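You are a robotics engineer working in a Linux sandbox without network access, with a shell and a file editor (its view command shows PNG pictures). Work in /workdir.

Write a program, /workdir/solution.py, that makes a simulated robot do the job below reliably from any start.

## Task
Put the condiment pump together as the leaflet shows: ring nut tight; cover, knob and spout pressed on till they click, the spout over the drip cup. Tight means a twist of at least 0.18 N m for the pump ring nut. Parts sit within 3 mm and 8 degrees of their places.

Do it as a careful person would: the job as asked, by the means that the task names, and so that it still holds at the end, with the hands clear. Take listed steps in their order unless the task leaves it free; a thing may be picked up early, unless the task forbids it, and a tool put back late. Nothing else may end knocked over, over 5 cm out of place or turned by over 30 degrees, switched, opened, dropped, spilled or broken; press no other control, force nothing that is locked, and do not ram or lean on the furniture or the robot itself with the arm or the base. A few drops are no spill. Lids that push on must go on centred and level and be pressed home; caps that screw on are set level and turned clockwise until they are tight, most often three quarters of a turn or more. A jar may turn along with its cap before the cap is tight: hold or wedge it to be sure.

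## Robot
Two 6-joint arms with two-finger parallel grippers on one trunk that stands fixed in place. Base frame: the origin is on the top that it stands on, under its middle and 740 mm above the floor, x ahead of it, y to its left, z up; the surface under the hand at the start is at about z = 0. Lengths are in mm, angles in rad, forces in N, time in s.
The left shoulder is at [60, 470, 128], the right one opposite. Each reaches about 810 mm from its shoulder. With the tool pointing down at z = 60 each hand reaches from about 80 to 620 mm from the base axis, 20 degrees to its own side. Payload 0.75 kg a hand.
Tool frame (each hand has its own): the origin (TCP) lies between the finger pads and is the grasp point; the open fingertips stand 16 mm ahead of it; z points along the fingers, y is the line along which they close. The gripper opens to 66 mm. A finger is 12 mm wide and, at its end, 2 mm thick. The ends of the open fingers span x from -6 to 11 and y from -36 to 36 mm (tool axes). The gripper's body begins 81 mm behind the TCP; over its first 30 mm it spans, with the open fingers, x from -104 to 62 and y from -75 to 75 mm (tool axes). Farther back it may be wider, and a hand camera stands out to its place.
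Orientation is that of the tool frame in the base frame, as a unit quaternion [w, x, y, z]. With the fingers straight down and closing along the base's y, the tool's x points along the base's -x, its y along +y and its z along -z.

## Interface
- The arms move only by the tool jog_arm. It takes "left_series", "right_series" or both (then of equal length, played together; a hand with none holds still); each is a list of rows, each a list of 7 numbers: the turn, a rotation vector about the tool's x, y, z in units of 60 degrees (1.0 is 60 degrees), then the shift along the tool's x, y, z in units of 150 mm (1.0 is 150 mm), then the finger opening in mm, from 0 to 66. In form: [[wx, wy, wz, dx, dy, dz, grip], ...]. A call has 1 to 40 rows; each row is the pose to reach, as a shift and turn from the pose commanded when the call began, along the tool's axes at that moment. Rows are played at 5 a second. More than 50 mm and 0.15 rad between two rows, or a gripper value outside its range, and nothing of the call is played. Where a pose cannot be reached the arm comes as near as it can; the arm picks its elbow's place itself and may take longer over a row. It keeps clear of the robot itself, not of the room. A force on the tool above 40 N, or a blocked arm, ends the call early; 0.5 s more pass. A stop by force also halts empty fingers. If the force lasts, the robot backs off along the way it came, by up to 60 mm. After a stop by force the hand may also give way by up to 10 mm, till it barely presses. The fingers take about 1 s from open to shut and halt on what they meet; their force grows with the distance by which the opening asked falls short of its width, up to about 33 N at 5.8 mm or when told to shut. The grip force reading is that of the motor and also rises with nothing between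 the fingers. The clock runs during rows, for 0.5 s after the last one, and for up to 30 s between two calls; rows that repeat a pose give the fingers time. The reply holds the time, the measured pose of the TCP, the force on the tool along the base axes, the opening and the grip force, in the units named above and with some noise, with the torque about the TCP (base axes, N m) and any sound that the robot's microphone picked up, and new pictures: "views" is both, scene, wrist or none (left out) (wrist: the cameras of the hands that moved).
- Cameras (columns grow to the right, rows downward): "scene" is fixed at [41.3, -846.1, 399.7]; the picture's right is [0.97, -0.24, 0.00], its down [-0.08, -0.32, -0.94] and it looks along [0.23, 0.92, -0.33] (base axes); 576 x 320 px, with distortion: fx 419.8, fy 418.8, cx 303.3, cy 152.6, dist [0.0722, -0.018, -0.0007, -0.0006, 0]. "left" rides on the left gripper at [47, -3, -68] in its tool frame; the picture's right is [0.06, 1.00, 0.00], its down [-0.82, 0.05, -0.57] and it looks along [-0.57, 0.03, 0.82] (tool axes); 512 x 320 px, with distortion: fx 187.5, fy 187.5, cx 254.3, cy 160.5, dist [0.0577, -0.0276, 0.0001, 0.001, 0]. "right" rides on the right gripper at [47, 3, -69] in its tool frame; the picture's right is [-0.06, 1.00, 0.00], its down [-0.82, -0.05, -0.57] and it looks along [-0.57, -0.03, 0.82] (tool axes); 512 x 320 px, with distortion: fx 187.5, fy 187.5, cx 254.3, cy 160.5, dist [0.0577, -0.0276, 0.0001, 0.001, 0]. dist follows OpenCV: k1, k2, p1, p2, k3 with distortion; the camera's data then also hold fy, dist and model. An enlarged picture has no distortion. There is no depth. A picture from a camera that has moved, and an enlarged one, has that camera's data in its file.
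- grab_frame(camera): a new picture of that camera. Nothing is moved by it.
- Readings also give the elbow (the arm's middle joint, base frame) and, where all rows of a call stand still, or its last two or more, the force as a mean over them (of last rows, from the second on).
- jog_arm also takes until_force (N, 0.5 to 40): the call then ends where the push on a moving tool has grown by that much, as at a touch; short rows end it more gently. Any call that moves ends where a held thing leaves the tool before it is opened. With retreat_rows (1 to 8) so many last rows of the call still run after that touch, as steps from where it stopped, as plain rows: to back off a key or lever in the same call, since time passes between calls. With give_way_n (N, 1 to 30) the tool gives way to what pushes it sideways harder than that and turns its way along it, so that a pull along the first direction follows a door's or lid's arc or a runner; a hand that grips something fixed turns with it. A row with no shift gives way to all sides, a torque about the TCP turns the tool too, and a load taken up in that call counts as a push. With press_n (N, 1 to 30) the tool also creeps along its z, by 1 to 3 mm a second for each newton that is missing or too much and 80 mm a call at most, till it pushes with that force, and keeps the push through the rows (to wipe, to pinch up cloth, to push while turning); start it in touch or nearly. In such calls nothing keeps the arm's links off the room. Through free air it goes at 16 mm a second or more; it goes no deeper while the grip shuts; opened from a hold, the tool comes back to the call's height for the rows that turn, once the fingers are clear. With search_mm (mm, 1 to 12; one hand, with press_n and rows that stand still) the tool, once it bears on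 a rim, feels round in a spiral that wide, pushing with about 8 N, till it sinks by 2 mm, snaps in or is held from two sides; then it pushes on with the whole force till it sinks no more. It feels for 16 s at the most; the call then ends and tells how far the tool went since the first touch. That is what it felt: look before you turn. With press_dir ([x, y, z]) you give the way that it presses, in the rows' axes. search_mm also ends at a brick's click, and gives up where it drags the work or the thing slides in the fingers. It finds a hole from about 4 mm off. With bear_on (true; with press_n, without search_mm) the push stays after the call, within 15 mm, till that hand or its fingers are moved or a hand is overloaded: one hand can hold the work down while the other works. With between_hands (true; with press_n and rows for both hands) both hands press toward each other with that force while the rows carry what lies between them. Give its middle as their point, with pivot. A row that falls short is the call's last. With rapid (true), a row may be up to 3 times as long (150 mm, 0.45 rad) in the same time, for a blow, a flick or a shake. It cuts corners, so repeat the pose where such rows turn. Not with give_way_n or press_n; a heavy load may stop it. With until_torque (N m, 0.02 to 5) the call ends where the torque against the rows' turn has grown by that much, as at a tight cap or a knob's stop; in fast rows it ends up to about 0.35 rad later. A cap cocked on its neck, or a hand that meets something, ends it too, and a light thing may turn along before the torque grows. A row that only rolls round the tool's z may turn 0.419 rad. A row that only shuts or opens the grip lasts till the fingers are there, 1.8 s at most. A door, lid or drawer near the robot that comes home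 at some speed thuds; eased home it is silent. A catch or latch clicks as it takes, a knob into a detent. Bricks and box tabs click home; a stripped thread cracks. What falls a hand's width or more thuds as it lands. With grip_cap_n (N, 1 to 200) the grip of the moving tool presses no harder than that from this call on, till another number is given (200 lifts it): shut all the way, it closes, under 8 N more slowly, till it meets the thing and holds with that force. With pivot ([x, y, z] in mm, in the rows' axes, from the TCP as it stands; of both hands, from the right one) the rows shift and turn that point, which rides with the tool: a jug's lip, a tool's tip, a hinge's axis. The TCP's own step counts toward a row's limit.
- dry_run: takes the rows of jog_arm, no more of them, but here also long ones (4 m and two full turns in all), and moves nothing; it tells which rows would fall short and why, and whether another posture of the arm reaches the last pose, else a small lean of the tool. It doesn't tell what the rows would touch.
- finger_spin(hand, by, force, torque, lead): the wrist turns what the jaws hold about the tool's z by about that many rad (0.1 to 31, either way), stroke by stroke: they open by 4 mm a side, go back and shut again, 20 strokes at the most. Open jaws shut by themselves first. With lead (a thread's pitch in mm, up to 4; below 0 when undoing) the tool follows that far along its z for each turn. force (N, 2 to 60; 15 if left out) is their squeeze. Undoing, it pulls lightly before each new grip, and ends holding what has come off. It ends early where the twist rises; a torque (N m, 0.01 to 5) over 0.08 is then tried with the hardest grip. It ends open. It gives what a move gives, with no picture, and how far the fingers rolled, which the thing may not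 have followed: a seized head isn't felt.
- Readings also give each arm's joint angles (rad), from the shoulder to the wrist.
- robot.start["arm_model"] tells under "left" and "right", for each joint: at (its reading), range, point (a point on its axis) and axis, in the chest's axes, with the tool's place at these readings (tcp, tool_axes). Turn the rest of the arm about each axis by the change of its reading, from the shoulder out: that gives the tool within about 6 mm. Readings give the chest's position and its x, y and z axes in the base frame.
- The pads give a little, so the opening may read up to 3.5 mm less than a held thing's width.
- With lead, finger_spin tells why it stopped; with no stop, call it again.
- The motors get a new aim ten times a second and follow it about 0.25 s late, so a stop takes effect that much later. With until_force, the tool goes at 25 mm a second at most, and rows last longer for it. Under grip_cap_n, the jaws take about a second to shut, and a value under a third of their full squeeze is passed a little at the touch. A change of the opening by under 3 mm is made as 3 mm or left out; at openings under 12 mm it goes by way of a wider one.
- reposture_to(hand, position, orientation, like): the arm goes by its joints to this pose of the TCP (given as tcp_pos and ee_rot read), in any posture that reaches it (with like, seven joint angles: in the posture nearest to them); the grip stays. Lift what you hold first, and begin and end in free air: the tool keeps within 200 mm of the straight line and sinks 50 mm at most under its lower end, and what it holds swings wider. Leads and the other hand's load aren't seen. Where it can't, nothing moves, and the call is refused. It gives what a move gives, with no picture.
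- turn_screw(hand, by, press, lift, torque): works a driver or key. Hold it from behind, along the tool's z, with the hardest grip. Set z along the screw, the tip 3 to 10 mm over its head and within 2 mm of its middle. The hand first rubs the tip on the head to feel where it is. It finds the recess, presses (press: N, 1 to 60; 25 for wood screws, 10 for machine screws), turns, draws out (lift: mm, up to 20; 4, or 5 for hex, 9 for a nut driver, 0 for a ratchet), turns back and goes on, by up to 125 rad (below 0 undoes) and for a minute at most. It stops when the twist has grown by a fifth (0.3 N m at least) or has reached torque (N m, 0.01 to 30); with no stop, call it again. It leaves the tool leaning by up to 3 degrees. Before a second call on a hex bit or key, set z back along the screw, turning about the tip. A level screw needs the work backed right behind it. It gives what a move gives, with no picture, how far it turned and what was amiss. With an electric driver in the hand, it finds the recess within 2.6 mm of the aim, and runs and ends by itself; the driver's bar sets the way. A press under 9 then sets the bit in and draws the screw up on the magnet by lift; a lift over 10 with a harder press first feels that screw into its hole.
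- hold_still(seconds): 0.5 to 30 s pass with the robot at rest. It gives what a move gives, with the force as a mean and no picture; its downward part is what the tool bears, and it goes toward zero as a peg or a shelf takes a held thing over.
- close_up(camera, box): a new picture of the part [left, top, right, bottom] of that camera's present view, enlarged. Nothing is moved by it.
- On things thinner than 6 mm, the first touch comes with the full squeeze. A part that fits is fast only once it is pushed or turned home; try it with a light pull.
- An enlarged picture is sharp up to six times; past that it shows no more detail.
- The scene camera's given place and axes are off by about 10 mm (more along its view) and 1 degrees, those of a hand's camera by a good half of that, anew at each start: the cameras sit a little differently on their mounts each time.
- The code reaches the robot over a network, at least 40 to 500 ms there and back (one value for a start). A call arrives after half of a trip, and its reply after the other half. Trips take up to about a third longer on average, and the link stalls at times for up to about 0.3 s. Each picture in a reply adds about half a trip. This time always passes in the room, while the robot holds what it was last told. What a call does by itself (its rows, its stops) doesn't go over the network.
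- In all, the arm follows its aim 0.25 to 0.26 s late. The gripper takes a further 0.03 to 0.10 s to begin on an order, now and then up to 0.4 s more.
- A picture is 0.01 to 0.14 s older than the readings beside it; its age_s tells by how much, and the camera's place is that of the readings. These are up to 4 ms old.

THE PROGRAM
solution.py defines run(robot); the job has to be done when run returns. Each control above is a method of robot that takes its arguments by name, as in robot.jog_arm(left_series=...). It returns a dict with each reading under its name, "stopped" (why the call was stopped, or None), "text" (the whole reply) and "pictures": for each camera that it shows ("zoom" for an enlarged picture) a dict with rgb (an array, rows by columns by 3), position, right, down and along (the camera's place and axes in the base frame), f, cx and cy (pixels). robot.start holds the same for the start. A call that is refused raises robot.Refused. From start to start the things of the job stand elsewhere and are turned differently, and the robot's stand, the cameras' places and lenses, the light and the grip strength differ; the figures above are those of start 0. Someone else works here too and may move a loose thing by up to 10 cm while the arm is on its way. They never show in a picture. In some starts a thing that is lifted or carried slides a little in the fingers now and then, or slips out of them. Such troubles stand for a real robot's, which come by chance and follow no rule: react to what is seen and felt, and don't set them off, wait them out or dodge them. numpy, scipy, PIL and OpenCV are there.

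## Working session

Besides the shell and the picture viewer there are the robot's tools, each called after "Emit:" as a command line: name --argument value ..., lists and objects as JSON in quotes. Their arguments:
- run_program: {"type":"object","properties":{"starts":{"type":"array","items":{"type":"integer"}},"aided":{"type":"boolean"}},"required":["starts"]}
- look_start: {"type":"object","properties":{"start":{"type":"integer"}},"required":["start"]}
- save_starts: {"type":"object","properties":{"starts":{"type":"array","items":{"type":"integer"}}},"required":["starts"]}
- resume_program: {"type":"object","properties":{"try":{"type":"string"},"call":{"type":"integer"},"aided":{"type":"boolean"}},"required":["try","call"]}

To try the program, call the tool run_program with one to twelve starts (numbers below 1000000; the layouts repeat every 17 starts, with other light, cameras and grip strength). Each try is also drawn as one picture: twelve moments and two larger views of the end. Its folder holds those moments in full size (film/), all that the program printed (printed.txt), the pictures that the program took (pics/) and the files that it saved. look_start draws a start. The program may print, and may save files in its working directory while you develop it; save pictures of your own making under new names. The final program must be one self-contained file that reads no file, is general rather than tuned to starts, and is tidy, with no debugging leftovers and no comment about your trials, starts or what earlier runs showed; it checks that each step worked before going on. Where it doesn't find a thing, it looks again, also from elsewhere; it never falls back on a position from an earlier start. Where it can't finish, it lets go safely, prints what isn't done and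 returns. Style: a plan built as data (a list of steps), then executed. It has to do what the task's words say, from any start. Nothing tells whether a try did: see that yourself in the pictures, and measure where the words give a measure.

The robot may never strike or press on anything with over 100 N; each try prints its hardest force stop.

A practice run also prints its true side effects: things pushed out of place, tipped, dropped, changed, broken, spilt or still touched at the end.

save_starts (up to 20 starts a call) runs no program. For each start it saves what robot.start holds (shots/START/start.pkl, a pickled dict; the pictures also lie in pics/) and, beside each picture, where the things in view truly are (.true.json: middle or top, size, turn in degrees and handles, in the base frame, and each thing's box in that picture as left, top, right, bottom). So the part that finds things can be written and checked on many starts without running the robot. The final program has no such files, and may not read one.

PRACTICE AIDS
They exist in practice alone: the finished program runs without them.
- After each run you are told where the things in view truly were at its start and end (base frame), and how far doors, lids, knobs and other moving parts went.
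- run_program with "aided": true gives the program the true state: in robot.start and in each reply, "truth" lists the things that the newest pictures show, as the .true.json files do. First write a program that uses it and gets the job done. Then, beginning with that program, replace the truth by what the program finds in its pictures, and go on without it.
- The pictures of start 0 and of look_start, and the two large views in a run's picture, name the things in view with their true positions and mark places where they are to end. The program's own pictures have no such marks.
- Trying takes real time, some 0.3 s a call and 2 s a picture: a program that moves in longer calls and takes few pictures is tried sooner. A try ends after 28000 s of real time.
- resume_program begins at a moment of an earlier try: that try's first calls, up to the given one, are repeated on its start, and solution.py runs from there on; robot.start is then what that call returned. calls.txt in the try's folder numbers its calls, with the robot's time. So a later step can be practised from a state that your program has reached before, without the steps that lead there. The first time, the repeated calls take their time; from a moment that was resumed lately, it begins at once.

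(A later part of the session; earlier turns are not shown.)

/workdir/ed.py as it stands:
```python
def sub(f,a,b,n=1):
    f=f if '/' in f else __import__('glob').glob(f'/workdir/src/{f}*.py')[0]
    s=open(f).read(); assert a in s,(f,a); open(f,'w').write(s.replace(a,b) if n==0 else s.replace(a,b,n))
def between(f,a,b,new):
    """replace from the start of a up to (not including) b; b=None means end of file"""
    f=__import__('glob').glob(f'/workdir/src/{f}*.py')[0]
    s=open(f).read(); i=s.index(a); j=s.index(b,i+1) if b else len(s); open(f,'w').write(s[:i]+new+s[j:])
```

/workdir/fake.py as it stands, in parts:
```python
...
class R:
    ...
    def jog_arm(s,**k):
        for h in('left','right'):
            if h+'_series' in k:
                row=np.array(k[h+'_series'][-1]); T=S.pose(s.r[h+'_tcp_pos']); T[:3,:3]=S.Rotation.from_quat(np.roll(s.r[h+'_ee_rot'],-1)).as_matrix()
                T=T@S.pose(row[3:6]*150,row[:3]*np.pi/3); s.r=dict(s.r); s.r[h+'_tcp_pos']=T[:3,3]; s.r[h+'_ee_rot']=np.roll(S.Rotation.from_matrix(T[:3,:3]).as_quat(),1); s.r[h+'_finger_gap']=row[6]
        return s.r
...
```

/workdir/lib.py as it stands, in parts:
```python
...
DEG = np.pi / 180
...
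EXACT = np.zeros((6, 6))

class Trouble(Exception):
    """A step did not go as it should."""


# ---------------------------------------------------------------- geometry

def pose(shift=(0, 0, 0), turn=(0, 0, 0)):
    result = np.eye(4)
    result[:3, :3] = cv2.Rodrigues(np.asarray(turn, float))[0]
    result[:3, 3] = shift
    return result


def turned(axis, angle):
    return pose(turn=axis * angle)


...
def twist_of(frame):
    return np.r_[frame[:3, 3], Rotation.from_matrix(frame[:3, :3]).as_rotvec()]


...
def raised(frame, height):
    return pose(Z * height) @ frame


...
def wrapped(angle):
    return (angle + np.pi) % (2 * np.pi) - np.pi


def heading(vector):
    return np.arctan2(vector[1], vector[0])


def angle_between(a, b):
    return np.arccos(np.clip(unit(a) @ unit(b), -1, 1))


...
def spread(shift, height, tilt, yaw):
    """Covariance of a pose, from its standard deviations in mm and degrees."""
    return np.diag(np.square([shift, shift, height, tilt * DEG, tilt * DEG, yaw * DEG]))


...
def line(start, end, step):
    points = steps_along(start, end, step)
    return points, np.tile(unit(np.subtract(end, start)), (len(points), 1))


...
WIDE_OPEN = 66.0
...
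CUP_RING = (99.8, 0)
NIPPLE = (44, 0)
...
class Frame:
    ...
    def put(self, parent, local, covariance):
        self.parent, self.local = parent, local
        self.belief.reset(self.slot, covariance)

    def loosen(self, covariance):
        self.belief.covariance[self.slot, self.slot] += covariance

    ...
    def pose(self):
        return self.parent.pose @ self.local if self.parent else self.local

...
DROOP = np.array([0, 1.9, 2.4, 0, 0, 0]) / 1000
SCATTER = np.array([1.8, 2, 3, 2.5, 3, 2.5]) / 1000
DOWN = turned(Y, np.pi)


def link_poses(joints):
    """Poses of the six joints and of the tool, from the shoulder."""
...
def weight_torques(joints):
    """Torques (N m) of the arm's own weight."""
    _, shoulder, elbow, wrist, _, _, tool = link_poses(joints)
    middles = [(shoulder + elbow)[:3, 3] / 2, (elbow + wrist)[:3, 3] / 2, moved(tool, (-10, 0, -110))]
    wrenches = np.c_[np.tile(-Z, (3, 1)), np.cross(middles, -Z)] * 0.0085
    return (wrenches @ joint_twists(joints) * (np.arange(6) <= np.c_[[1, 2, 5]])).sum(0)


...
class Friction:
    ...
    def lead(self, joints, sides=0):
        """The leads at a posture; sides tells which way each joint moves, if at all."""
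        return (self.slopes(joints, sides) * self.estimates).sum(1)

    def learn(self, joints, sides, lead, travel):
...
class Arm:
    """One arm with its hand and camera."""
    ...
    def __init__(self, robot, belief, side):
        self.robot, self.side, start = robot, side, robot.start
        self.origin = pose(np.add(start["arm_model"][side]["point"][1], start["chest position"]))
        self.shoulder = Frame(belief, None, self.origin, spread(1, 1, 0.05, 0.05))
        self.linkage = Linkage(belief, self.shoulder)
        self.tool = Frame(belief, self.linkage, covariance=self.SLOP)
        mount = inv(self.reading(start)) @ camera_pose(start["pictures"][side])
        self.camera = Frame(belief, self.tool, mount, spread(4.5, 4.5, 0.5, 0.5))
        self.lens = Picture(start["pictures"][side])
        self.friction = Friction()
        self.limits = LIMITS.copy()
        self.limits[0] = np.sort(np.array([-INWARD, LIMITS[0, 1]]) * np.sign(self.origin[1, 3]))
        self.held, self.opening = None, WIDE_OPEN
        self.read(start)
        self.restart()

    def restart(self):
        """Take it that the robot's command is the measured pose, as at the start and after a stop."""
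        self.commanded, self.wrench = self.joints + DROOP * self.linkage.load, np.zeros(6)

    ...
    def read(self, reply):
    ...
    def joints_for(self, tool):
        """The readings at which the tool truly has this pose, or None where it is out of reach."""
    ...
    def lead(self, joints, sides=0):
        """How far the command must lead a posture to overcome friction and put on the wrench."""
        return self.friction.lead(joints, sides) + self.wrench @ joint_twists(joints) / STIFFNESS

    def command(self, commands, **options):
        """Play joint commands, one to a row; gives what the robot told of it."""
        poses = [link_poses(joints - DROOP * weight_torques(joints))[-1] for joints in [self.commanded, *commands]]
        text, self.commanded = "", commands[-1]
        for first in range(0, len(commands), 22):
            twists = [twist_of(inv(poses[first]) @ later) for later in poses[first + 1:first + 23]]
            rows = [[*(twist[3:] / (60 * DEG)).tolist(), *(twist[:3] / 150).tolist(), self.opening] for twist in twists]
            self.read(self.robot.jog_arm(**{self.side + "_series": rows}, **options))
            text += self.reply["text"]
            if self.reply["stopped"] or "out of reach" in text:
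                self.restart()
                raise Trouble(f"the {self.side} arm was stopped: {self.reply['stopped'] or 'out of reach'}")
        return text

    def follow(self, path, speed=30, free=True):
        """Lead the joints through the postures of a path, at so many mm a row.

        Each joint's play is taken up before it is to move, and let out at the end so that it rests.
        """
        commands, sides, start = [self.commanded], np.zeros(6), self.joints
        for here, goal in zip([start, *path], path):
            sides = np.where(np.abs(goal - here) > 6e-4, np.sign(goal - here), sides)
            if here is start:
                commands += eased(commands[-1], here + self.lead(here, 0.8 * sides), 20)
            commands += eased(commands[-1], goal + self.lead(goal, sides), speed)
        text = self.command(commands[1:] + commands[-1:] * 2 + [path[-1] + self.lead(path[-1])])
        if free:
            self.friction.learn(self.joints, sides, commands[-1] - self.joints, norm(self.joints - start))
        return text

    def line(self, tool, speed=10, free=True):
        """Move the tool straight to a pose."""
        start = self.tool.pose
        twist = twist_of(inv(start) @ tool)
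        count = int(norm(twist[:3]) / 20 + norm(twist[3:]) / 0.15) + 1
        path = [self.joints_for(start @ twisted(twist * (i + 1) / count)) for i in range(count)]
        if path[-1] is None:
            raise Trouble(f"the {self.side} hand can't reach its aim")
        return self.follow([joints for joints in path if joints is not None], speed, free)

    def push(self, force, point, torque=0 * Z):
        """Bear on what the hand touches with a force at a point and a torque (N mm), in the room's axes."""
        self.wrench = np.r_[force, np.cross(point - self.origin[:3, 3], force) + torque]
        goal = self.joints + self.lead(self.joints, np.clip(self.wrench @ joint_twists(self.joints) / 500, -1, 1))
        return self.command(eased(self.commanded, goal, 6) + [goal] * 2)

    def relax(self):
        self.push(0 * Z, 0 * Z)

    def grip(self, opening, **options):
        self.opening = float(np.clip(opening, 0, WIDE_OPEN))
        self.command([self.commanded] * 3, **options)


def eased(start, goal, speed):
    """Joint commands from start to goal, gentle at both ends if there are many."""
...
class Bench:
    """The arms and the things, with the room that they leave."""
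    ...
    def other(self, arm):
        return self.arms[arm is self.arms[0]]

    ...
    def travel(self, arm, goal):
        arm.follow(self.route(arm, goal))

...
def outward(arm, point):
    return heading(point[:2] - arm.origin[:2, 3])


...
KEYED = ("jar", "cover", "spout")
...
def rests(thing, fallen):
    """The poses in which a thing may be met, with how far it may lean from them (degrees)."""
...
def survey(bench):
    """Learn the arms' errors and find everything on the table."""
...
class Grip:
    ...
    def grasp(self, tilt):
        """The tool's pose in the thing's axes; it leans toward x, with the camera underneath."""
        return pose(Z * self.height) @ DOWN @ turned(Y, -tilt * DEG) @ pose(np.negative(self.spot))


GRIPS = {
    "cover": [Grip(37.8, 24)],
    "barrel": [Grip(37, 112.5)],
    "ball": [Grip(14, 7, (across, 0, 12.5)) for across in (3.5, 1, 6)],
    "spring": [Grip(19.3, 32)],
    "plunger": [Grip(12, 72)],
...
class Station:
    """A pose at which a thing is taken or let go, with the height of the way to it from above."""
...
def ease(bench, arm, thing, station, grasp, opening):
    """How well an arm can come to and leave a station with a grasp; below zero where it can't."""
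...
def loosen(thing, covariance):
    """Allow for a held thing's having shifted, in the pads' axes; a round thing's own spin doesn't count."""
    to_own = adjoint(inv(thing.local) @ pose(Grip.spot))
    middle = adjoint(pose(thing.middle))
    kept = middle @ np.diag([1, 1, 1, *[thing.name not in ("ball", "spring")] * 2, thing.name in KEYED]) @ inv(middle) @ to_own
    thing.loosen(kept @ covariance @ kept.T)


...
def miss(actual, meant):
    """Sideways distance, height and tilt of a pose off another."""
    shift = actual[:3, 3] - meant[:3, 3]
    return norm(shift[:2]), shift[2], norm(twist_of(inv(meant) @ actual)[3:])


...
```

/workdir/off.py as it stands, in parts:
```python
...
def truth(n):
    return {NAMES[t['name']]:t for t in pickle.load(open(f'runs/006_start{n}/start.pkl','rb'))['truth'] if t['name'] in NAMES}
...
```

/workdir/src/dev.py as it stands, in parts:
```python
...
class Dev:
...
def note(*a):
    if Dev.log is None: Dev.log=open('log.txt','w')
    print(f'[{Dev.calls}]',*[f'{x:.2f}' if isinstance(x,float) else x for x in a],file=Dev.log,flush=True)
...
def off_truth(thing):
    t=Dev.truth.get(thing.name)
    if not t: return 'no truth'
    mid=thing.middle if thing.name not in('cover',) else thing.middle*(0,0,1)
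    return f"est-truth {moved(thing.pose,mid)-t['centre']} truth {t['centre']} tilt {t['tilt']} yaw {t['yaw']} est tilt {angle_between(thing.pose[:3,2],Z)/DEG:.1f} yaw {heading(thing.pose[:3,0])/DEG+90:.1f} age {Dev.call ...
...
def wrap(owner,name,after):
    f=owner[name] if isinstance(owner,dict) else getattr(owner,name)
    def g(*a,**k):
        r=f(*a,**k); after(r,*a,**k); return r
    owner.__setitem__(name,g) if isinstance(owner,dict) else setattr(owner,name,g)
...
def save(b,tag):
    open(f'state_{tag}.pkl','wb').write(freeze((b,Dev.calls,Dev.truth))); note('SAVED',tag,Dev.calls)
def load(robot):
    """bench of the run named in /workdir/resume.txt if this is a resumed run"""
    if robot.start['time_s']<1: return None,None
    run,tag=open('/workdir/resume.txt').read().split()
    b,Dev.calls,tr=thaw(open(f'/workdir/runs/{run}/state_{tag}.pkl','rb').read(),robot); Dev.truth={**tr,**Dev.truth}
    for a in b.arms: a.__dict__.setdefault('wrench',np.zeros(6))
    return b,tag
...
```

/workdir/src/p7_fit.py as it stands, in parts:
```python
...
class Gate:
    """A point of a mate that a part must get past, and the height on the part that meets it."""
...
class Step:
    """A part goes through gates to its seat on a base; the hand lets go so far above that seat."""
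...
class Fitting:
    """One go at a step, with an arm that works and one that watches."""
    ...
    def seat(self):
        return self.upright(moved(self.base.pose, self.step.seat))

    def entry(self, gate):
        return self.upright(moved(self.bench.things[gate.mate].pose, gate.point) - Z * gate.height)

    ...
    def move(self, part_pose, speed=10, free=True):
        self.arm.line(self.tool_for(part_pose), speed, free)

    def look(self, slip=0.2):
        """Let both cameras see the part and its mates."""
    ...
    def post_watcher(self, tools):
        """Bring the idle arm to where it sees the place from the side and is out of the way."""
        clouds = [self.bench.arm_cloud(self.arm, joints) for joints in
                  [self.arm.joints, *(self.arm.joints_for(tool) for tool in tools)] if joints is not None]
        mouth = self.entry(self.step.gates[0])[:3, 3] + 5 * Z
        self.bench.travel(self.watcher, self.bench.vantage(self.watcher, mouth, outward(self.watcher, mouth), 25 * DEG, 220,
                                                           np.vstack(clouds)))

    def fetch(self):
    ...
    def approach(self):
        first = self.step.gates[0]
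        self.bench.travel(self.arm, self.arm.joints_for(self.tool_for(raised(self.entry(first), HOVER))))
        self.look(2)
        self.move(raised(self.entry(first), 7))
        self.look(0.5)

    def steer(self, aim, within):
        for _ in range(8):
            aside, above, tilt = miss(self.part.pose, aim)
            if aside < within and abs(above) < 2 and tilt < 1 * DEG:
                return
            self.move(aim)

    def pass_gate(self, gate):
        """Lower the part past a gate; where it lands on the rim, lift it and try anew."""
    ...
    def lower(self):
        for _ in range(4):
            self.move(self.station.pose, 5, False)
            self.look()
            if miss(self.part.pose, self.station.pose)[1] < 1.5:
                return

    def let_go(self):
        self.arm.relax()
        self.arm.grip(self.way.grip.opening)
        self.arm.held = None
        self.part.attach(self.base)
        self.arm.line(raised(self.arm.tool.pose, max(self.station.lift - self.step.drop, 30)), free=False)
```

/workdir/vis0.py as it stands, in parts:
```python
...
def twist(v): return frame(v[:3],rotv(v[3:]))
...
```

```bash
cd /workdir && cat src/p6_grasp.py src/p7_fit.py src/dev.py src/x4.py src/x5.py
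```

```text
# ---------------------------------------------------------------- choosing a grasp, picking up

@dataclass(frozen=True)
class Grip:
    """How a thing is taken: its width, the height on its axis, the spot on the pads, the spare opening."""
    width: float
    height: float
    spot: tuple = (2.5, 0, 10)
    spare: float = 10

    @property
    def opening(self):
        return self.width + self.spare

    def grasp(self, tilt):
        """The tool's pose in the thing's axes; it leans toward x, with the camera underneath."""
        return pose(Z * self.height) @ DOWN @ turned(Y, -tilt * DEG) @ pose(np.negative(self.spot))


GRIPS = {
    "cover": [Grip(37.8, 24)],
    "barrel": [Grip(37, 112.5)],
    "ball": [Grip(14, 7, (across, 0, 12.5)) for across in (3.5, 1, 6)],
    "spring": [Grip(19.3, 32)],
    "plunger": [Grip(12, 72)],
    "nut": [Grip(50.5, 14)],
    "collar": [Grip(25, 11)],
    "knob": [Grip(39.8, 19)],
    "cup": [Grip(41, 22)],
    "spout": [Grip(18.7, 15)],
}
LIFT = 55


@dataclass
class Station:
    """A pose at which a thing is taken or let go, with the height of the way to it from above."""
    pose: np.ndarray
    lift: float
    obstacles: np.ndarray


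@dataclass
class Way:
    """A way to carry a thing; the spin is the turn about its own axis with which it arrives."""
    merit: float
    arm: Arm
    grip: Grip
    grasp: np.ndarray
    spin: np.ndarray


def ease(bench, arm, thing, station, grasp, opening):
    """How well an arm can come to and leave a station with a grasp; below zero where it can't."""
    tool = station.pose @ grasp
    postures = [arm.joints_for(raised(tool, height)) for height in (0, station.lift)]
    if any(joints is None for joints in postures) or np.abs(postures[0] - postures[1]).max() > 1.2:
        return -1
    slack = min(min(arm.slack(joints), 0.05 + own_room(joints) / 100) for joints in postures)
    room = bench.hand_room(tool, opening, np.vstack([station.obstacles, moved(station.pose, thing.surface)]))
    for height in np.arange(12, station.lift + 1, 14):
        if room > 0.5:
            room = min(room, bench.hand_room(raised(tool, height), opening, station.obstacles) - 1)
    if room < 0.5 or slack < 0.05:
        return -1
    twisted_wrist = 0.5 * abs(postures[0][3]) + 0.2 * abs(postures[0][5])
    return 3 + 4 * np.tanh(room / 2.5) + 8 * min(slack, 0.4) - twisted_wrist


def ways(bench, arm, thing, source, target):
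    """The ways for an arm to carry a thing between two stations."""
    turns = yaws(15)
    for (rank, grip), tilt in product(enumerate(GRIPS[thing.name]), (10, 20, 30, 40, 50, 60, 70, -25, -35, -45)):
        grasps = [turn @ grip.grasp(tilt) for turn in turns]
        taking = np.array([ease(bench, arm, thing, source, grasp, grip.opening) for grasp in grasps])
        if taking.max() < 0:
            continue
        leaving = np.array([ease(bench, arm, thing, target, grasp, grip.opening) for grasp in grasps])
        pairs = zip(*[range(len(turns))] * 2) if thing.name in KEYED else [(taking.argmax(), leaving.argmax())]
        for i, j in pairs:
            if min(taking[i], leaving[j]) > 0:
                merit = taking[i] + 1.5 * leaving[j] - 0.06 * abs(tilt - 28) - 0.7 * (rank > 0)
                yield Way(merit, arm, grip, grasps[i], turns[j] @ inv(turns[i]))


def best_way(bench, thing, source, target):
    options = [way for arm in bench.arms for way in ways(bench, arm, thing, source, target)]
    return max(options, key=lambda way: way.merit, default=None)


SEIZING = np.diag(np.square([0.7, 1.5, 0.7, 1.5 * DEG, 1.2 * DEG, 1.5 * DEG]))
SLIDING = np.diag(np.square([1, 0.07, 1, 0.1 * DEG, 2 * DEG, 0.1 * DEG]))


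def loosen(thing, covariance):
    """Allow for a held thing's having shifted, in the pads' axes; a round thing's own spin doesn't count."""
    to_own = adjoint(inv(thing.local) @ pose(Grip.spot))
    middle = adjoint(pose(thing.middle))
    kept = middle @ np.diag([1, 1, 1, *[thing.name not in ("ball", "spring")] * 2, thing.name in KEYED]) @ inv(middle) @ to_own
    thing.loosen(kept @ covariance @ kept.T)


def centre_in_hand(thing, grip):
    """Take it that the pads have put a thing's axis midway between them."""
    middle = moved(thing.local, Z * grip.height)
    thing.observe(thing.parent, np.r_[Y, np.cross(middle, Y)] @ adjoint(thing.local), -middle[1], 0.3)


def miss(actual, meant):
    """Sideways distance, height and tilt of a pose off another."""
    shift = actual[:3, 3] - meant[:3, 3]
    return norm(shift[:2]), shift[2], norm(twist_of(inv(meant) @ actual)[3:])


def pick_up(bench, thing, way):
    arm, grip, grasp = way.arm, way.grip, way.grasp
    arm.grip(grip.opening)
    bench.travel(arm, arm.joints_for(raised(thing.pose @ grasp, LIFT)))
    for height, within in ((LIFT, 0), (22, 1.5), (22, 1.5), *[(0, 0.8)] * 4, *[(0, 1.4)] * 4):
        aim = raised(thing.pose @ grasp, height)
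        aside, above, _ = miss(arm.tool.pose, aim)
        if max(aside, 0.8 * abs(above)) > within:
            arm.line(aim)
            if not bench.register(arm, bench.photograph(arm, thing.cloud), thing):
                raise Trouble(f"the {thing.name} has moved")
    arm.grip(0)
    if not -5 < arm.gap - grip.width < 2.5:
        raise Trouble(f"the fingers closed to {arm.gap:.0f} mm on the {thing.name}")
    thing.attach(arm.tool)
    arm.held = thing
    loosen(thing, SEIZING)
    centre_in_hand(thing, grip)
    bench.register(arm, bench.photograph(arm, thing.cloud), thing)
    for height in (12, 18, LIFT - 30):
        arm.line(raised(arm.tool.pose, height), free=False)
    loosen(thing, SLIDING)
    bench.register(arm, bench.photograph(arm, thing.cloud), thing)


# ---------------------------------------------------------------- putting a part on

@dataclass(frozen=True)
class Gate:
    """A point of a mate that a part must get past, and the height on the part that meets it."""
    mate: str
    point: tuple
    height: float = 0


@dataclass(frozen=True)
class Step:
    """A part goes through gates to its seat on a base; the hand lets go so far above that seat."""
    part: str
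    gates: tuple
    base: str
    seat: tuple
    finish: callable
    drop: float = 0


HOVER = 14
GROPING = np.vstack([np.zeros((3, 3)), circle(1.3, 0, 5)[0], circle(2.6, 0, 8)[0]])


class Fitting:
    """One go at a step, with an arm that works and one that watches."""

    def __init__(self, bench, step):
        self.bench, self.step = bench, step
        self.part, self.base, self.jar = (bench.things[name] for name in (step.part, step.base, "jar"))
        self.way = self.arm = self.watcher = None
        self.spin = np.eye(4)

    def upright(self, point):
        """The part's pose when its foot is at a point."""
        result = self.jar.pose @ self.spin
        result[:3, 3] = point
        return result

    @property
    def seat(self):
        return self.upright(moved(self.base.pose, self.step.seat))

    def entry(self, gate):
        return self.upright(moved(self.bench.things[gate.mate].pose, gate.point) - Z * gate.height)

    @property
    def station(self):
        end = raised(self.seat, self.step.drop)
        lift = self.entry(self.step.gates[0])[2, 3] + HOVER - end[2, 3]
        return Station(end, max(lift, 30), self.bench.obstacles(self.part))

    def tool_for(self, part_pose):
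        return part_pose @ inv(self.part.local)

    def move(self, part_pose, speed=10, free=True):
        self.arm.line(self.tool_for(part_pose), speed, free)

    def look(self, slip=0.2):
        """Let both cameras see the part and its mates."""
        if self.arm.held:
            loosen(self.part, slip ** 2 * SLIDING)
        mates = [self.bench.things[name] for name in dict.fromkeys(gate.mate for gate in self.step.gates)]
        points = np.vstack([mate.cloud for mate in mates])
        mouth = self.entry(self.step.gates[0])[:3, 3]
        points = np.vstack([points[(points[:, 2] > mouth[2] - 30) & (norm(points - mouth, axis=1) < 65)], self.part.cloud])
        seen = set()
        for arm in (self.arm, self.watcher):
            picture = self.bench.photograph(arm, points)
            seen |= {thing for thing in (*mates, self.part) if self.bench.register(arm, picture, thing)}
        return seen

    def post_watcher(self, tools):
        """Bring the idle arm to where it sees the place from the side and is out of the way."""
        clouds = [self.bench.arm_cloud(self.arm, joints) for joints in
                  [self.arm.joints, *(self.arm.joints_for(tool) for tool in tools)] if joints is not None]
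        mouth = self.entry(self.step.gates[0])[:3, 3] + 5 * Z
        self.bench.travel(self.watcher, self.bench.vantage(self.watcher, mouth, outward(self.watcher, mouth), 25 * DEG, 220,
                                                           np.vstack(clouds)))

    def fetch(self):
        revisit(self.bench, self.part)
        source = Station(self.part.pose, LIFT, self.bench.obstacles(self.part))
        way = best_way(self.bench, self.part, source, self.station)
        if way is None:
            raise Trouble(f"no grasp takes the {self.part.name} to its place")
        self.way, self.arm, self.spin, grasp = way, way.arm, way.spin, way.grasp
        self.watcher = self.bench.other(self.arm)
        tool = self.station.pose @ grasp
        self.post_watcher([source.pose @ grasp, tool, raised(tool, self.station.lift)])
        pick_up(self.bench, self.part, way)

    def approach(self):
        first = self.step.gates[0]
        self.bench.travel(self.arm, self.arm.joints_for(self.tool_for(raised(self.entry(first), HOVER))))
        self.look(2)
        self.move(raised(self.entry(first), 7))
        self.look(0.5)

    def steer(self, aim, within):
        for _ in range(8):
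            aside, above, tilt = miss(self.part.pose, aim)
            if aside < within and abs(above) < 2 and tilt < 1 * DEG:
                return
            self.move(aim)

    def pass_gate(self, gate):
        """Lower the part past a gate; where it lands on the rim, lift it and try anew."""
        for offset in GROPING:
            self.steer(pose(offset + 4 * Z) @ self.entry(gate), 1.0)
            self.move(pose(offset - 6 * Z) @ self.entry(gate), 3, False)
            self.look()
            if miss(self.part.pose, self.entry(gate))[1] < -2.5:
                return
        raise Trouble(f"the {self.part.name} does not go past the {gate.mate}")

    def lower(self):
        for _ in range(4):
            self.move(self.station.pose, 5, False)
            self.look()
            if miss(self.part.pose, self.station.pose)[1] < 1.5:
                return

    def let_go(self):
        self.arm.relax()
        self.arm.grip(self.way.grip.opening)
        self.arm.held = None
        self.part.attach(self.base)
        self.arm.line(raised(self.arm.tool.pose, max(self.station.lift - self.step.drop, 30)), free=False)
# ---- development harness
import pickle, time, os, builtins
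np.set_printoptions(suppress=True, precision=2, linewidth=170)
NAMES={'pump jar':'jar','pump barrel':'barrel','valve ball':'ball','pump spring':'spring','pump plunger':'plunger','portion collar':'collar','drip cup':'cup','pump cover':'cover','pump ring nut':'nut','pump knob':'knob','pump spout':'spout','green drying tray':'green tray','blue drying tray':'blue tray'}
class Dev:
    calls=0; truth={}; log=None; n=0; shots=[]; t0=time.time(); bench=None; tag=''
def note(*a):
    if Dev.log is None: Dev.log=open('log.txt','w')
    print(f'[{Dev.calls}]',*[f'{x:.2f}' if isinstance(x,float) else x for x in a],file=Dev.log,flush=True)
class Spy:
    def __init__(s,robot): s._r=robot; s.start=robot.start; s.Refused=robot.Refused; s._t(robot.start)
    def _t(s,r):
        for t in r.get('truth') or []:
            if t['name'] in NAMES: Dev.truth[NAMES[t['name']]]=dict(t,call=Dev.calls)
    def __getattr__(s,k):
        if k.startswith('_'): raise AttributeError(k)
        def f(**a):
            r=getattr(s._r,k)(**a); Dev.calls+=1; s._t(r)
            if r.get('stopped'): note('STOPPED',k,r['stopped'])
            snd=[l for l in r['text'].split('\n') if 'sound' in l.lower() or 'hear' in l.lower()]
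            if snd: note('SOUND',snd)
            return r
        return f
def overlay(picture,sets,name,text=''):
    im=np.ascontiguousarray(np.clip(picture.rgb,0,255).astype(np.uint8)[...,::-1])
    for P,col in sets:
        for u in picture.project(P): cv2.circle(im,(int(u[0]*8),int(u[1]*8)),5,col,-1,cv2.LINE_AA,3)
    cv2.putText(im,text,(3,13),0,.45,(0,255,255),1)
    os.makedirs('ov',exist_ok=True); cv2.imwrite(f'ov/{name}.jpg',im,[1,88])
_compare=Bench.compare
def compare(self,arm,picture,thing,outline_of=None):
    t=time.time(); found=_compare(self,arm,picture,thing,outline_of); name=getattr(thing,'name','fingers')
    view=inv(arm.camera.pose)@thing.pose; vis=outline_of or partial(self.visible_outline,arm,picture,thing)
    if found is None: note('  match',arm.side[0],name,'hidden'); return None
    v2=view@twisted(found.twist); P=vis(v2)[0]; S=thing.doubt(arm.camera)+spread(.2,.2,.1,.1); Dev.n+=1
    note('  match',Dev.n,arm.side[0],name,'q',float(found.quality),'n',len(P),'tw',found.twist*[1,1,1,57.3,57.3,57.3],'chi',float(np.sqrt(found.twist@inv(S)@found.twist)),'t',time.time()-t)
    overlay(picture,[(moved(view,P[::3]),(0,255,255)),(moved(v2,P),(0,0,255))],f'{Dev.n:04d}_{arm.side[0]}_{name.replace(" ","")}',f'{Dev.n} c{Dev.calls} {arm.side[0]} {name} q{found.quality:.2f}')
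    return found
Bench.compare=compare
def off_truth(thing):
    t=Dev.truth.get(thing.name)
    if not t: return 'no truth'
    mid=thing.middle if thing.name not in('cover',) else thing.middle*(0,0,1)
    return f"est-truth {moved(thing.pose,mid)-t['centre']} truth {t['centre']} tilt {t['tilt']} yaw {t['yaw']} est tilt {angle_between(thing.pose[:3,2],Z)/DEG:.1f} yaw {heading(thing.pose[:3,0])/DEG+90:.1f} age {Dev.calls-t['call']}"
def show_arm(a):
    sd=np.sqrt(np.diag(a.tool.doubt(None)))
    note('arm',a.side,'off',a.linkage.offsets/DEG,'sag',a.linkage.sag/DEG,'mount',a.camera.local[:3,3],'sd',sd[:3],sd[3:]/DEG,'bias',a.friction.estimates[:,0]*1000,'play',a.friction.estimates[:,1])
import io,zlib
class _P(pickle.Pickler):
    def persistent_id(s,o): return 'robot' if isinstance(o,Spy) else None
    def reducer_override(s,o):
        if isinstance(o,Picture): return _pic,({k:v for k,v in o.__dict__.items() if k in('rgb','size','focal','middle','distortion')},)
        if isinstance(o,Solid):
            for k,v in SOLIDS.items():
                for i,x in enumerate(v):
                    if x is o: return _solid,(k,i)
        return NotImplemented
def _solid(k,i): return SOLIDS[k][i]
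def _pic(d):
    p=Picture.__new__(Picture); p.__dict__.update(d); p.maps={}; return p
def freeze(o):
    f=io.BytesIO(); _P(f).dump(o); return zlib.compress(f.getvalue(),1)
def thaw(b,robot=None):
    class U(pickle.Unpickler):
        def persistent_load(s,i): return robot
        def find_class(s,m,n): return globals()[n] if n in globals() and not m.startswith(('numpy','scipy','builtins')) else super().find_class(m,n)
    return U(io.BytesIO(zlib.decompress(b))).load()
def guarded(f):
    def run(robot):
        import traceback
        try: f(Spy(robot))
        except Exception as e:
            note(traceback.format_exc()); print('EXC',repr(e)[:200])
        pickle.dump(Dev.moves,open('moves.pkl','wb')); print('end',Dev.calls,round(time.time()-Dev.t0))
    return run
def wrap(owner,name,after):
    f=owner[name] if isinstance(owner,dict) else getattr(owner,name)
    def g(*a,**k):
        r=f(*a,**k); after(r,*a,**k); return r
    owner.__setitem__(name,g) if isinstance(owner,dict) else setattr(owner,name,g)
def _line(r,arm,tool,*a,**k):
    e=arm.tool.pose[:3,3]-tool[:3,3]; note('line',arm.side[0],'to',tool[:3,3].round(1),'err',e,'rot',twist_of(inv(tool)@arm.tool.pose)[3:]/DEG,'F',np.array(arm.reply[arm.side+'_contact_force']),'gap',arm.gap)
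wrap(Arm,'line',_line)
wrap(Arm,'grip',lambda r,arm,o,**k: note('grip',arm.side[0],float(o),'->',arm.gap,arm.reply[arm.side+'_gripper_force']))
wrap(Bench,'travel',lambda r,b,arm,goal: note('travel',arm.side[0],arm.tool.pose[:3,3].round(0),'q',arm.joints,'err',((arm.joints-goal)*1000).round(0)))
wrap(globals(),'examine',lambda r,b,arm,th,fallen: note('EXAMINE',th.name,float(r),th.found,off_truth(th)))
wrap(Arm,'push',lambda r,arm,f,p,*a: note('push',arm.side[0],np.round(f,1),'tcp',arm.tool.pose[:3,3],'F',np.array(arm.reply[arm.side+'_mean force']),'T',np.array(arm.reply[arm.side+'_wrist_torque']),'lag',((arm.commanded-arm.joints)*1000).round(0)))
Dev.moves=[]
_follow=Arm.follow
def follow(self,path,speed=30,free=True):
    q0,c0,est=self.joints,self.commanded,self.friction.estimates.copy(); r=_follow(self,path,speed,free)
    Dev.moves.append(dict(side=self.side,q0=q0,c0=c0,path=np.array(path),q1=self.joints,c1=self.commanded,est=est,speed=speed,free=free,call=Dev.calls,t=self.reply['time_s'])); return r
Arm.follow=follow
def in_hand(r,b,thing,way):
    note('INHAND',thing.name,way.arm.side,'tilt',angle_between(way.grasp[:3,2],-Z)/DEG,'merit',way.merit,'spot',moved(thing.local,Z*way.grip.height),'axis.y',thing.local[1,2]/DEG,'pitch',twist_of(thing.local@way.grasp)[4]/DEG)
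wrap(globals(),'pick_up',in_hand)
def save(b,tag):
    open(f'state_{tag}.pkl','wb').write(freeze((b,Dev.calls,Dev.truth))); note('SAVED',tag,Dev.calls)
def load(robot):
    """bench of the run named in /workdir/resume.txt if this is a resumed run"""
    if robot.start['time_s']<1: return None,None
    run,tag=open('/workdir/resume.txt').read().split()
    b,Dev.calls,tr=thaw(open(f'/workdir/runs/{run}/state_{tag}.pkl','rb').read(),robot); Dev.truth={**tr,**Dev.truth}
    for a in b.arms: a.__dict__.setdefault('wrench',np.zeros(6))
    return b,tag
import sys,types
_m=types.ModuleType('soldev'); sys.modules['soldev']=_m
for _k,_v in list(globals().items()):
    if isinstance(_v,(type,types.FunctionType)) and getattr(_v,'__module__',None)==__name__: _v.__module__='soldev'; setattr(_m,_k,_v)
PLAN=[Step("cover",(Gate("jar",(0,0,112)),),"jar",(0,0,102.8),'press'),
 Step("barrel",(Gate("cover",(0,0,32.2)),),"cover",(0,0,-72.8),'',1),
 Step("ball",(Gate("barrel",(0,0,115)),),"barrel",(0,0,2.5),'',114.5),
 Step("spring",(Gate("barrel",(0,0,115)),),"barrel",(0,0,15),'',80),
 Step("plunger",(Gate("barrel",(0,0,115)),),"barrel",(0,0,60),'',1),
]
def rel(f,txt=''):
    t=Dev.truth.get(f.part.name,{}); note('REL',txt,f.part.name,twist_of(inv(f.seat)@f.part.pose)*[1,1,1,57.3,57.3,57.3],t.get('foot_top_z'),t.get('tilt'),'age',Dev.calls-t.get('call',0),'jarz',f.jar.pose[2,3])
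wrap(Fitting,'look',lambda r,f,*a: rel(f,str([t.name for t in r])))
@guarded
def run(robot):
    b,tag=load(robot)
    if b is None:
        b=Bench(robot); survey(b); save(b,'survey'); tag='survey'
        for t in b.things.values(): note('FOUND',t.name,off_truth(t))
    names=['survey']+[s.part for s in PLAN]
    for step in PLAN[names.index(tag):]:
        f=Fitting(b,step); note('STEP',step.part)
        try: f.fetch()
        except Trouble as e: note('TROUBLE',e); f.fetch()
        f.approach()
        if step.part=='ball': f.steer(f.station.pose,1.2); f.look()
        else:
            for g in step.gates: f.pass_gate(g)
            f.lower()
        if step.finish=='press':
            for force in (8,12,16,20):
                t=f.arm.push(-Z*force,f.part.centre)
                if 'heard' in t: break
            f.look()
        f.let_go()
        f.part.put(f.base,inv(f.base.pose)@f.seat,spread(.5,1 if step.part!='plunger' else 8,.5,.5 if step.part in KEYED else .01))
        f.look(); robot.grab_frame(camera='scene'); rel(f,'end')
        save(b,step.part)
def rel(f,txt=''):
    t=Dev.truth.get(f.part.name,{}); note('REL',txt,f.part.name,twist_of(inv(f.seat)@f.part.pose)*[1,1,1,57.3,57.3,57.3],t.get('foot_top_z'),t.get('tilt'),'age',Dev.calls-t.get('call',0),'yaws',[Dev.truth[n]['yaw'] for n in('nut','cover','jar','barrel')])
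wrap(Fitting,'look',lambda r,f,*a: rel(f,str([t.name for t in r])))
def axial(arm,pt):
    r=arm.reply; F=np.array(r.get(arm.side+'_mean force',r[arm.side+'_contact_force'])); T=np.array(r[arm.side+'_wrist_torque'])
    w=np.linalg.solve(joint_twists(arm.joints).T,STIFFNESS*(arm.commanded-arm.joints-arm.friction.lead(arm.joints)))
    mine=(w[3:]-np.cross(pt-arm.origin[:3,3],w[:3]))/1000
    note('TORQ',T+np.cross(arm.tool.pose[:3,3]-pt,F)/1000,'F',F,'lag5',round((arm.commanded-arm.joints)[5]*1000),'q5',arm.joints[5],arm.gap)
@guarded
def run(robot):
    b,tag=load(robot)
    step=Step("nut",(Gate("plunger",(0,0,90),21),Gate("plunger",(0,0,79),21),Gate("barrel",(0,0,115))),"barrel",(0,0,94),'',2)
    f=Fitting(b,step); f.arm,f.watcher=b.arms[1],b.arms[0]
    arm,nut=f.arm,f.part; grip=GRIPS['nut'][0]
    base=pose(nut.pose[:3,3],Z*outward(arm,nut.pose[:3,3])); st=Station(base,12,b.obstacles(nut))
    tool=lambda a: pose(nut.pose[:3,3],Z*(outward(arm,nut.pose[:3,3])+a*DEG))@grip.grasp(12)
    arm.grip(64); b.travel(arm,arm.joints_for(raised(tool(80),25)))
    for k in range(10):
        arm.line(tool(80)); arm.line(tool(80)); arm.grip(0)
        arm.push(-8*Z,nut.centre)
        n=160 if k<6 else 20
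        for a0 in range(80,-80,-n):
            arm.follow([arm.joints_for(tool(a)) for a in np.arange(a0-10,a0-n-1,-10)],20,False); axial(arm,nut.centre)
        arm.relax(); arm.grip(64); nut.loosen(spread(.1,.5,.1,0)); b.things['jar'].loosen(spread(2,0,0,5)); f.look()
        arm.follow([arm.joints_for(tool(a)) for a in np.arange(-70,81,10)],20)
        save(b,f's{k}')
```

```bash
cd /workdir && cat build.py lay.py tp.py ed.py st.py lg.sh; ls runs; ls runs/029*; cat runs/029*/printed.txt | tail -30; nproc
```

```text
import glob,sys
src=''.join(open(f).read() for f in sorted(glob.glob('/workdir/src/p[0-9]*.py')))
open('/workdir/lib.py','w').write(src)
if len(sys.argv)>1 and sys.argv[1]=='final': open('/workdir/solution.py','w').write(src)
elif len(sys.argv)>1: open('/workdir/solution.py','w').write(src+'\n\n'+open('/workdir/src/dev.py').read()+'\n'+open(f'/workdir/src/{sys.argv[1]}.py').read()*(sys.argv[1]!='dev'))
import json,glob,numpy as np
NAMES={'pump jar':'jar','pump barrel':'barrel','valve ball':'ball','pump spring':'spring','pump plunger':'plunger','portion collar':'collar','drip cup':'cup','pump cover':'cover','pump ring nut':'nut','pump knob':'knob','pump spout':'spout','green drying tray':'green tray','blue drying tray':'blue tray'}
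def layout(k):
    T={}
    for f in glob.glob(f'/workdir/shots/{k}/pics/*.true.json'):
        for x in json.load(open(f))['things']:
            if x['name'] in NAMES: T[NAMES[x['name']]]=x
    return T
if __name__=='__main__':
  for k in range(17):
    T=layout(k); s=f'{k:2d}'
    for n in('jar','cover','blue tray','ball','green tray','spout'):
        t=T.get(n)
        s+=f" {n[:2]}"+(f"({t['centre'][0]:.0f},{t['centre'][1]:.0f},{t['centre'][2]:.0f}|{t['yaw']:.0f}"+(f"|{t['tilt']}" if t['tilt'] else '')+")" if t else '-')
    print(s,[n for n in NAMES.values() if n not in T])
"""offline planner test from truth"""
from on import *
from lay import layout
class R:
    def __init__(s,k): s.start=pickle.load(open(f'/workdir/shots/{k}/start.pkl','rb'))
def setup(k):
    b=Bench(R(k)); T=layout(k); b.surveyed=True
    for n,t in T.items():
        th=b.things[n]; yaw=(t['yaw']+(90 if 'tray' in n else -90))*DEG; Tm=turned(Z,yaw)
        if n=='spout': Tm=turned(Z,yaw+np.pi)
        mid=np.r_[th.middle[:2],0] if n in('jar','spout') else np.zeros(3)
        Tm[:3,3]=np.r_[t['centre'][:2],max(0,t['foot_top_z'][0]) if n!='ball' else t['centre'][2]-7]-Tm[:3,:3]@mid
        if n=='spout': Tm[2,3]=4
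        th.put(None,Tm,EXACT); th.found=True
    return b,T
SEATS=dict(cover=((0,0,104),30),barrel=((0,0,33),130),ball=((0,0,144),25),spring=((0,0,112),60),plunger=((0,0,105),65),nut=((0,0,125),95),collar=((0,0,152),70),knob=((0,0,182),40),cup=((99.8,0,12),40),spout=((44,0,116),40))
if __name__=='__main__':
  for k in map(int,sys.argv[1:]):
    b,T=setup(k); jar=b.things['jar']; s=f'{k:2d}'; t=time.time()
    for n,(seat,lift) in SEATS.items():
        th=b.things[n]; tgt=jar.pose@pose(seat)
        if th.found and not(n=='spout' and T[n]['tilt']>30):
            w=best_way(b,th,Station(th.pose,LIFT,b.obstacles(th)),Station(tgt,lift,b.obstacles(th)))
            s+=f' {n[:3]}:'+(f'{w[1].side[0]}{w[0]:.0f}/{angle_between(w[2][:3,2],-Z)/DEG*-np.sign(w[2][2,0]):.0f}' if w else 'NONE')
        th.put(None,tgt if n not in('ball','spring') else jar.pose@pose(Z*40),EXACT); th.found=True
    print(s,round(time.time()-t),flush=True)
def sub(f,a,b,n=1):
    f=f if '/' in f else __import__('glob').glob(f'/workdir/src/{f}*.py')[0]
    s=open(f).read(); assert a in s,(f,a); open(f,'w').write(s.replace(a,b) if n==0 else s.replace(a,b,n))
def between(f,a,b,new):
    """replace from the start of a up to (not including) b; b=None means end of file"""
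    f=__import__('glob').glob(f'/workdir/src/{f}*.py')[0]
    s=open(f).read(); i=s.index(a); j=s.index(b,i+1) if b else len(s); open(f,'w').write(s[:i]+new+s[j:])
"""offline: load a saved bench"""
from on import *
def state(run,tag): 
    b,c,tr=thaw(open(f'/workdir/runs/{run}/state_{tag}.pkl','rb').read()); Dev.truth=tr; return b
#!/bin/bash
# lg.sh RUN FROM [cols]: log without match lines from a pattern on
sed -n "/$2/,\$p" /workdir/runs/$1/log.txt | grep -v "  match" | sed 's/  */ /g; s/\[ /[/g' | cut -c1-${3:-170}
002_start1
003_start10
004_start0
004_start13
004_start5
004_start9
005_start11
005_start4
005_start5
006_start13
006_start4
006_start5
007_start12
007_start3
008_start3
009_start12
010_start11
011_start0
011_start1
011_start7
012_start0
012_start1
012_start10
012_start12
012_start3
012_start7
012_start8
012_start9
013_start10
013_start7
014_start0
014_start10
015_start0
016_start0
017_start0
018_start0
018_start6
019_start0
020_start3
021_start3
022_start4
022_start6
023_start4
023_start6
024_start4
025_start4
026_start4
027_start4
028_start4
029_start4
calls.txt
film
film.png
log.txt
moves.pkl
ov
pics
printed.txt
solution.py
end 594 163
2
```

View /workdir/start0/pics/000_scene.png

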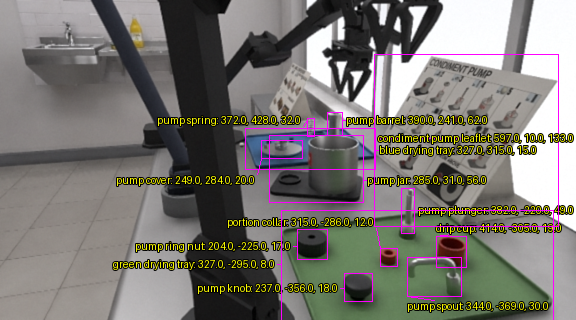

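```bash
cd /workdir && cat > /tmp/e.py <<'EOF'
from ed import *
sub('p1','''class Trouble(Exception):
    """A step did not go as it should."""
''','''class Trouble(Exception):
    """A step did not go as it should."""


class Stopped(Trouble):
    """The robot ended a move early."""
''')
sub('p3','''                raise Trouble(f"the {self.side} arm was stopped''','''                raise Stopped(f"the {self.side} arm was stopped''')
between('p3','    def command(self, commands','    def line(self','''    def command(self, commands, **options):
        """Play joint commands, one to a row."""
        poses = [link_poses(joints - DROOP * weight_torques(joints))[-1] for joints in [self.commanded, *commands]]
        self.commanded = commands[-1]
        for first in range(0, len(commands), 22):
            twists = [twist_of(inv(poses[first]) @ later) for later in poses[first + 1:first + 23]]
            rows = [[*(twist[3:] / (60 * DEG)).tolist(), *(twist[:3] / 150).tolist(), self.opening] for twist in twists]
            self.read(self.robot.jog_arm(**{self.side + "_series": rows}, **options))
            self.sounds += [sound for line in self.reply["text"].splitlines() if "heard" in line
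                            for sound in SOUNDS if sound in line]
            if self.reply["stopped"] or "out of reach" in self.reply["text"]:
                self.restart()
                raise Stopped(f"the {self.side} arm was stopped: {self.reply['stopped'] or 'out of reach'}")

    def follow(self, path, speed=30, free=True, **options):
        """Lead the joints through the postures of a path, at so many mm a row.

        Each joint's play is taken up before it is to move, and let out at the end so that it rests.
        """
        commands, sides, start = [self.commanded], np.zeros(6), self.joints
        for here, goal in zip([start, *path], path):
            sides = np.where(np.abs(goal - here) > 6e-4, np.sign(goal - here), sides)
            if here is start:
                commands += eased(commands[-1], here + self.lead(here, 0.8 * sides), 20)
            commands += eased(commands[-1], goal + self.lead(goal, sides), speed)
        self.command(commands[1:] + commands[-1:] * 2 + [path[-1] + self.lead(path[-1])], **options)
        if free:
            self.friction.learn(self.joints, sides, commands[-1] - self.joints, norm(self.joints - start))

''')
sub('p3','        return self.follow([joints for','        self.follow([joints for')
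sub('p3','        return self.command(eased(','        self.command(eased(')
sub('p3','self.held, self.opening = None, WIDE_OPEN','self.held, self.opening, self.sounds = None, WIDE_OPEN, []')
sub('p3','DOWN = turned(Y, np.pi)\n','DOWN = turned(Y, np.pi)\nSOUNDS = ("snap", "click", "pop", "thud")\n')
sub('p3','''    def grip(self, opening, **options):
        self.opening = float(np.clip(opening, 0, WIDE_OPEN))
        self.command([self.commanded] * 3, **options)
''','''    def grip(self, opening, force=200):
        self.opening = float(np.clip(opening, 0, WIDE_OPEN))
        self.command([self.commanded] * 3, grip_cap_n=force)

    def heard(self, *sounds):
        """Whether one of these sounds has come since it was last asked for."""
        before, self.sounds = self.sounds, [sound for sound in self.sounds if sound not in sounds]
        return before != self.sounds
''')
EOF
python /tmp/e.py
cat > src/p8_finish.py <<'EOF'


# ---------------------------------------------------------------- the ways to finish a step

def set_down(fit):
    fit.enter()
    fit.let_go()
    fit.confirm()


def drop_in(fit):
    """Let a part fall down the barrel."""
    if fit.station.pose[2, 3] < fit.entry(fit.step.gates[0])[2, 3] - 5:
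        fit.enter()
    else:
        fit.steer(fit.station.pose, 1.2)
        fit.look()
    fit.let_go()
    fit.part.put(fit.base, pose(fit.step.seat), EXACT)


def press(arm, point, forces):
    """Press ever harder till something clicks home."""
    for force in forces:
        if arm.heard("snap", "click"):
            return True
        arm.push(-Z * force, point)
    return arm.heard("snap", "click")


def press_home(fit):
    fit.arm.heard("snap", "click")
    fit.enter()
    clicked = press(fit.arm, fit.part.centre, (8, 12, 16, 20, 24))
    fit.look()
    fit.let_go()
    fit.confirm()


PITCH = 3
TIGHT = 0.3


def swing(bench, nut):
    """The arm and the grasps of the most upright wide stroke round a nut, clockwise."""
    grip, obstacles = GRIPS[nut.name][0], bench.obstacles(nut)
    station = Station(pose(nut.pose[:3, 3]), 12, obstacles)
    options = []
    for arm, tilt in product(bench.arms, (0, 6, 12, 18, 24, 30)):
        for middle in (0, -20, 20):
            grasps = [turned(Z, outward(arm, nut.centre) + (middle + yaw) * DEG) @ grip.grasp(tilt) for yaw in range(60, -61, -10)]
            worst = min(ease(bench, arm, nut, station, grasp, WIDE_OPEN - 2) for grasp in grasps[::2])
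            if worst > 0:
                options.append((worst - 0.1 * tilt, arm, grasps))
    if not options:
        raise Trouble("no hand can turn the nut")
    return max(options, key=lambda option: option[0])[1:]


def wring(arm, nut):
    """Twist the nut hard; whether it stands the twist."""
    arm.grip(0)
    for _ in range(4):
        arm.push(-10 * Z, nut.centre, -450 * Z)
        if arm.reply[arm.side + "_wrist_torque"][2] > TIGHT:
            return True
    return False


def screw_tight(fit):
    fit.enter()
    fit.let_go()
    turn_down(fit)


def turn_down(fit):
    bench, nut = fit.bench, fit.part
    arm, grasps = swing(bench, nut)
    fit.arm, fit.watcher = arm, bench.other(arm)
    fit.post_watcher([pose(nut.pose[:3, 3]) @ grasp for grasp in grasps[::3]])
    arm.grip(WIDE_OPEN - 2)
    bench.travel(arm, arm.joints_for(pose(nut.pose[:3, 3] + 12 * Z) @ grasps[0]))
    for _ in range(20):
        fit.look()
        tools = [pose(nut.pose[:3, 3]) @ grasp for grasp in grasps]
        for _ in range(4):
            aside, above, _ = miss(arm.tool.pose, tools[0])
            if aside > 1 or abs(above) > 2:
                arm.line(tools[0])
        arm.grip(0, 16)
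        arm.push(-6 * Z, nut.centre)
        tight = False
        try:
            arm.follow([arm.joints_for(tool) for tool in tools[1:]], 12, False, until_torque=0.2)
        except Stopped:
            tight = wring(arm, nut)
        turn = heading(tools[0][:3, 1]) - heading(arm.tool.pose[:3, 1])
        if arm.heard("pop"):
            arm.grip(0)
            press(arm, nut.centre, (12, 16, 20, 24))
        arm.relax()
        arm.grip(WIDE_OPEN - 2)
        nut.local = raised(nut.local, -PITCH * wrapped(turn) / (2 * np.pi))
        nut.loosen(spread(0.1, 0.3, 0.1, 0))
        fit.jar.loosen(spread(1.5, 0, 0, 3))
        if tight:
            break
        arm.follow([arm.joints_for(tool) for tool in tools[::-1][12 - int(wrapped(turn) / (10 * DEG)):]], 20)
    arm.line(raised(arm.tool.pose, 40), free=False)
    fit.confirm()


PLAN = [
    Step("cover", (Gate("jar", (0, 0, 112)),), "jar", (0, 0, 104), press_home),
    Step("barrel", (Gate("cover", (0, 0, 32.2)),), "cover", (0, 0, -72.8), set_down, 1),
    Step("ball", (Gate("barrel", (0, 0, 115)),), "barrel", (0, 0, 2.5), drop_in, 112.5),
    Step("spring", (Gate("barrel", (0, 0, 115)),), "barrel", (0, 0, 22), drop_in, 73),
    Step("plunger", (Gate("barrel", (0, 0, 115)),), "barrel", (0, 0, 77), set_down, 1),
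    Step("nut", (Gate("plunger", (0, 0, 90), 21), Gate("plunger", (0, 0, 79), 21), Gate("barrel", (0, 0, 115))),
         "barrel", (0, 0, 95), screw_tight, 9.5),
    Step("collar", (Gate("plunger", (0, 0, 90)), Gate("plunger", (0, 0, 79))), "nut", (0, 0, 25), set_down, 1),
    Step("knob", (Gate("plunger", (0, 0, 90)),), "plunger", (0, 0, 79), press_home),
    Step("cup", (Gate("jar", (*CUP_RING, 18)),), "jar", (*CUP_RING, 12), set_down, 0.5),
    Step("spout", (Gate("cover", (*NIPPLE, 24.4)),), "cover", (*NIPPLE, 12.2), press_home),
]
EOF
cat > /tmp/e.py <<'EOF'
from ed import *
between('p7','    def lower(self):','    def let_go','''    def enter(self):
        """Lower the part through its gates to its station."""
        for gate in self.step.gates:
            self.pass_gate(gate)
        for _ in range(4):
            if miss(self.part.pose, self.station.pose)[1] < 1.5:
                return
            self.move(self.station.pose, 5, False)
            self.look()

''')
s=open('/workdir/src/p7_fit.py').read()
s+='''
    def confirm(self):
        """Check by eye that the part is on its seat."""
        self.part.put(self.base, inv(self.base.pose) @ self.seat, spread(1, 2.5, 1.5, 3 if self.part.name in KEYED else 0.01))
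        seen = self.look()
'''
open('/workdir/src/p7_fit.py','w').write(s)
EOF
python /tmp/e.py
cat > src/x7.py <<'EOF'
def rel(f,txt=''):
    t=Dev.truth.get(f.part.name,{}); note('REL',txt,f.part.name,twist_of(inv(f.seat)@f.part.pose)*[1,1,1,57.3,57.3,57.3],t.get('foot_top_z'),t.get('tilt'),'age',Dev.calls-t.get('call',0),'jar',f.jar.pose[:3,3],[Dev.truth.get(n,{}).get('yaw') for n in('jar','cover')])
wrap(Fitting,'look',lambda r,f,*a: rel(f,str([t.name for t in r])))
wrap(globals(),'swing',lambda r,*a: note('SWING',r[0].side,angle_between(r[1][0][:3,2],-Z)/DEG))
_cmd=Arm.command
def cmd(self,c,**o):
    try: _cmd(self,c,**o)
    finally:
        if 'until_torque' in o: note('STROKE T',np.array(self.reply[self.side+'_wrist_torque']),'F',np.array(self.reply[self.side+'_contact_force']),'gap',self.gap,'q',self.joints)
Arm.command=cmd
@guarded
def run(robot):
    b,tag=load(robot)
    if b is None:
        b=Bench(robot); survey(b); save(b,'survey'); tag='survey'
        for t in b.things.values(): note('FOUND',t.name,off_truth(t))
    names=['survey']+[s.part for s in PLAN]
    for step in PLAN[names.index(tag):]:
        f=Fitting(b,step); note('STEP',step.part)
        try: f.fetch()
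        except Trouble as e: note('TROUBLE',e); f.fetch()
        f.approach()
        step.finish(f)
        save(b,step.part)
EOF
python build.py x7 && python -c "import solution"
```

```text
(no output)
```

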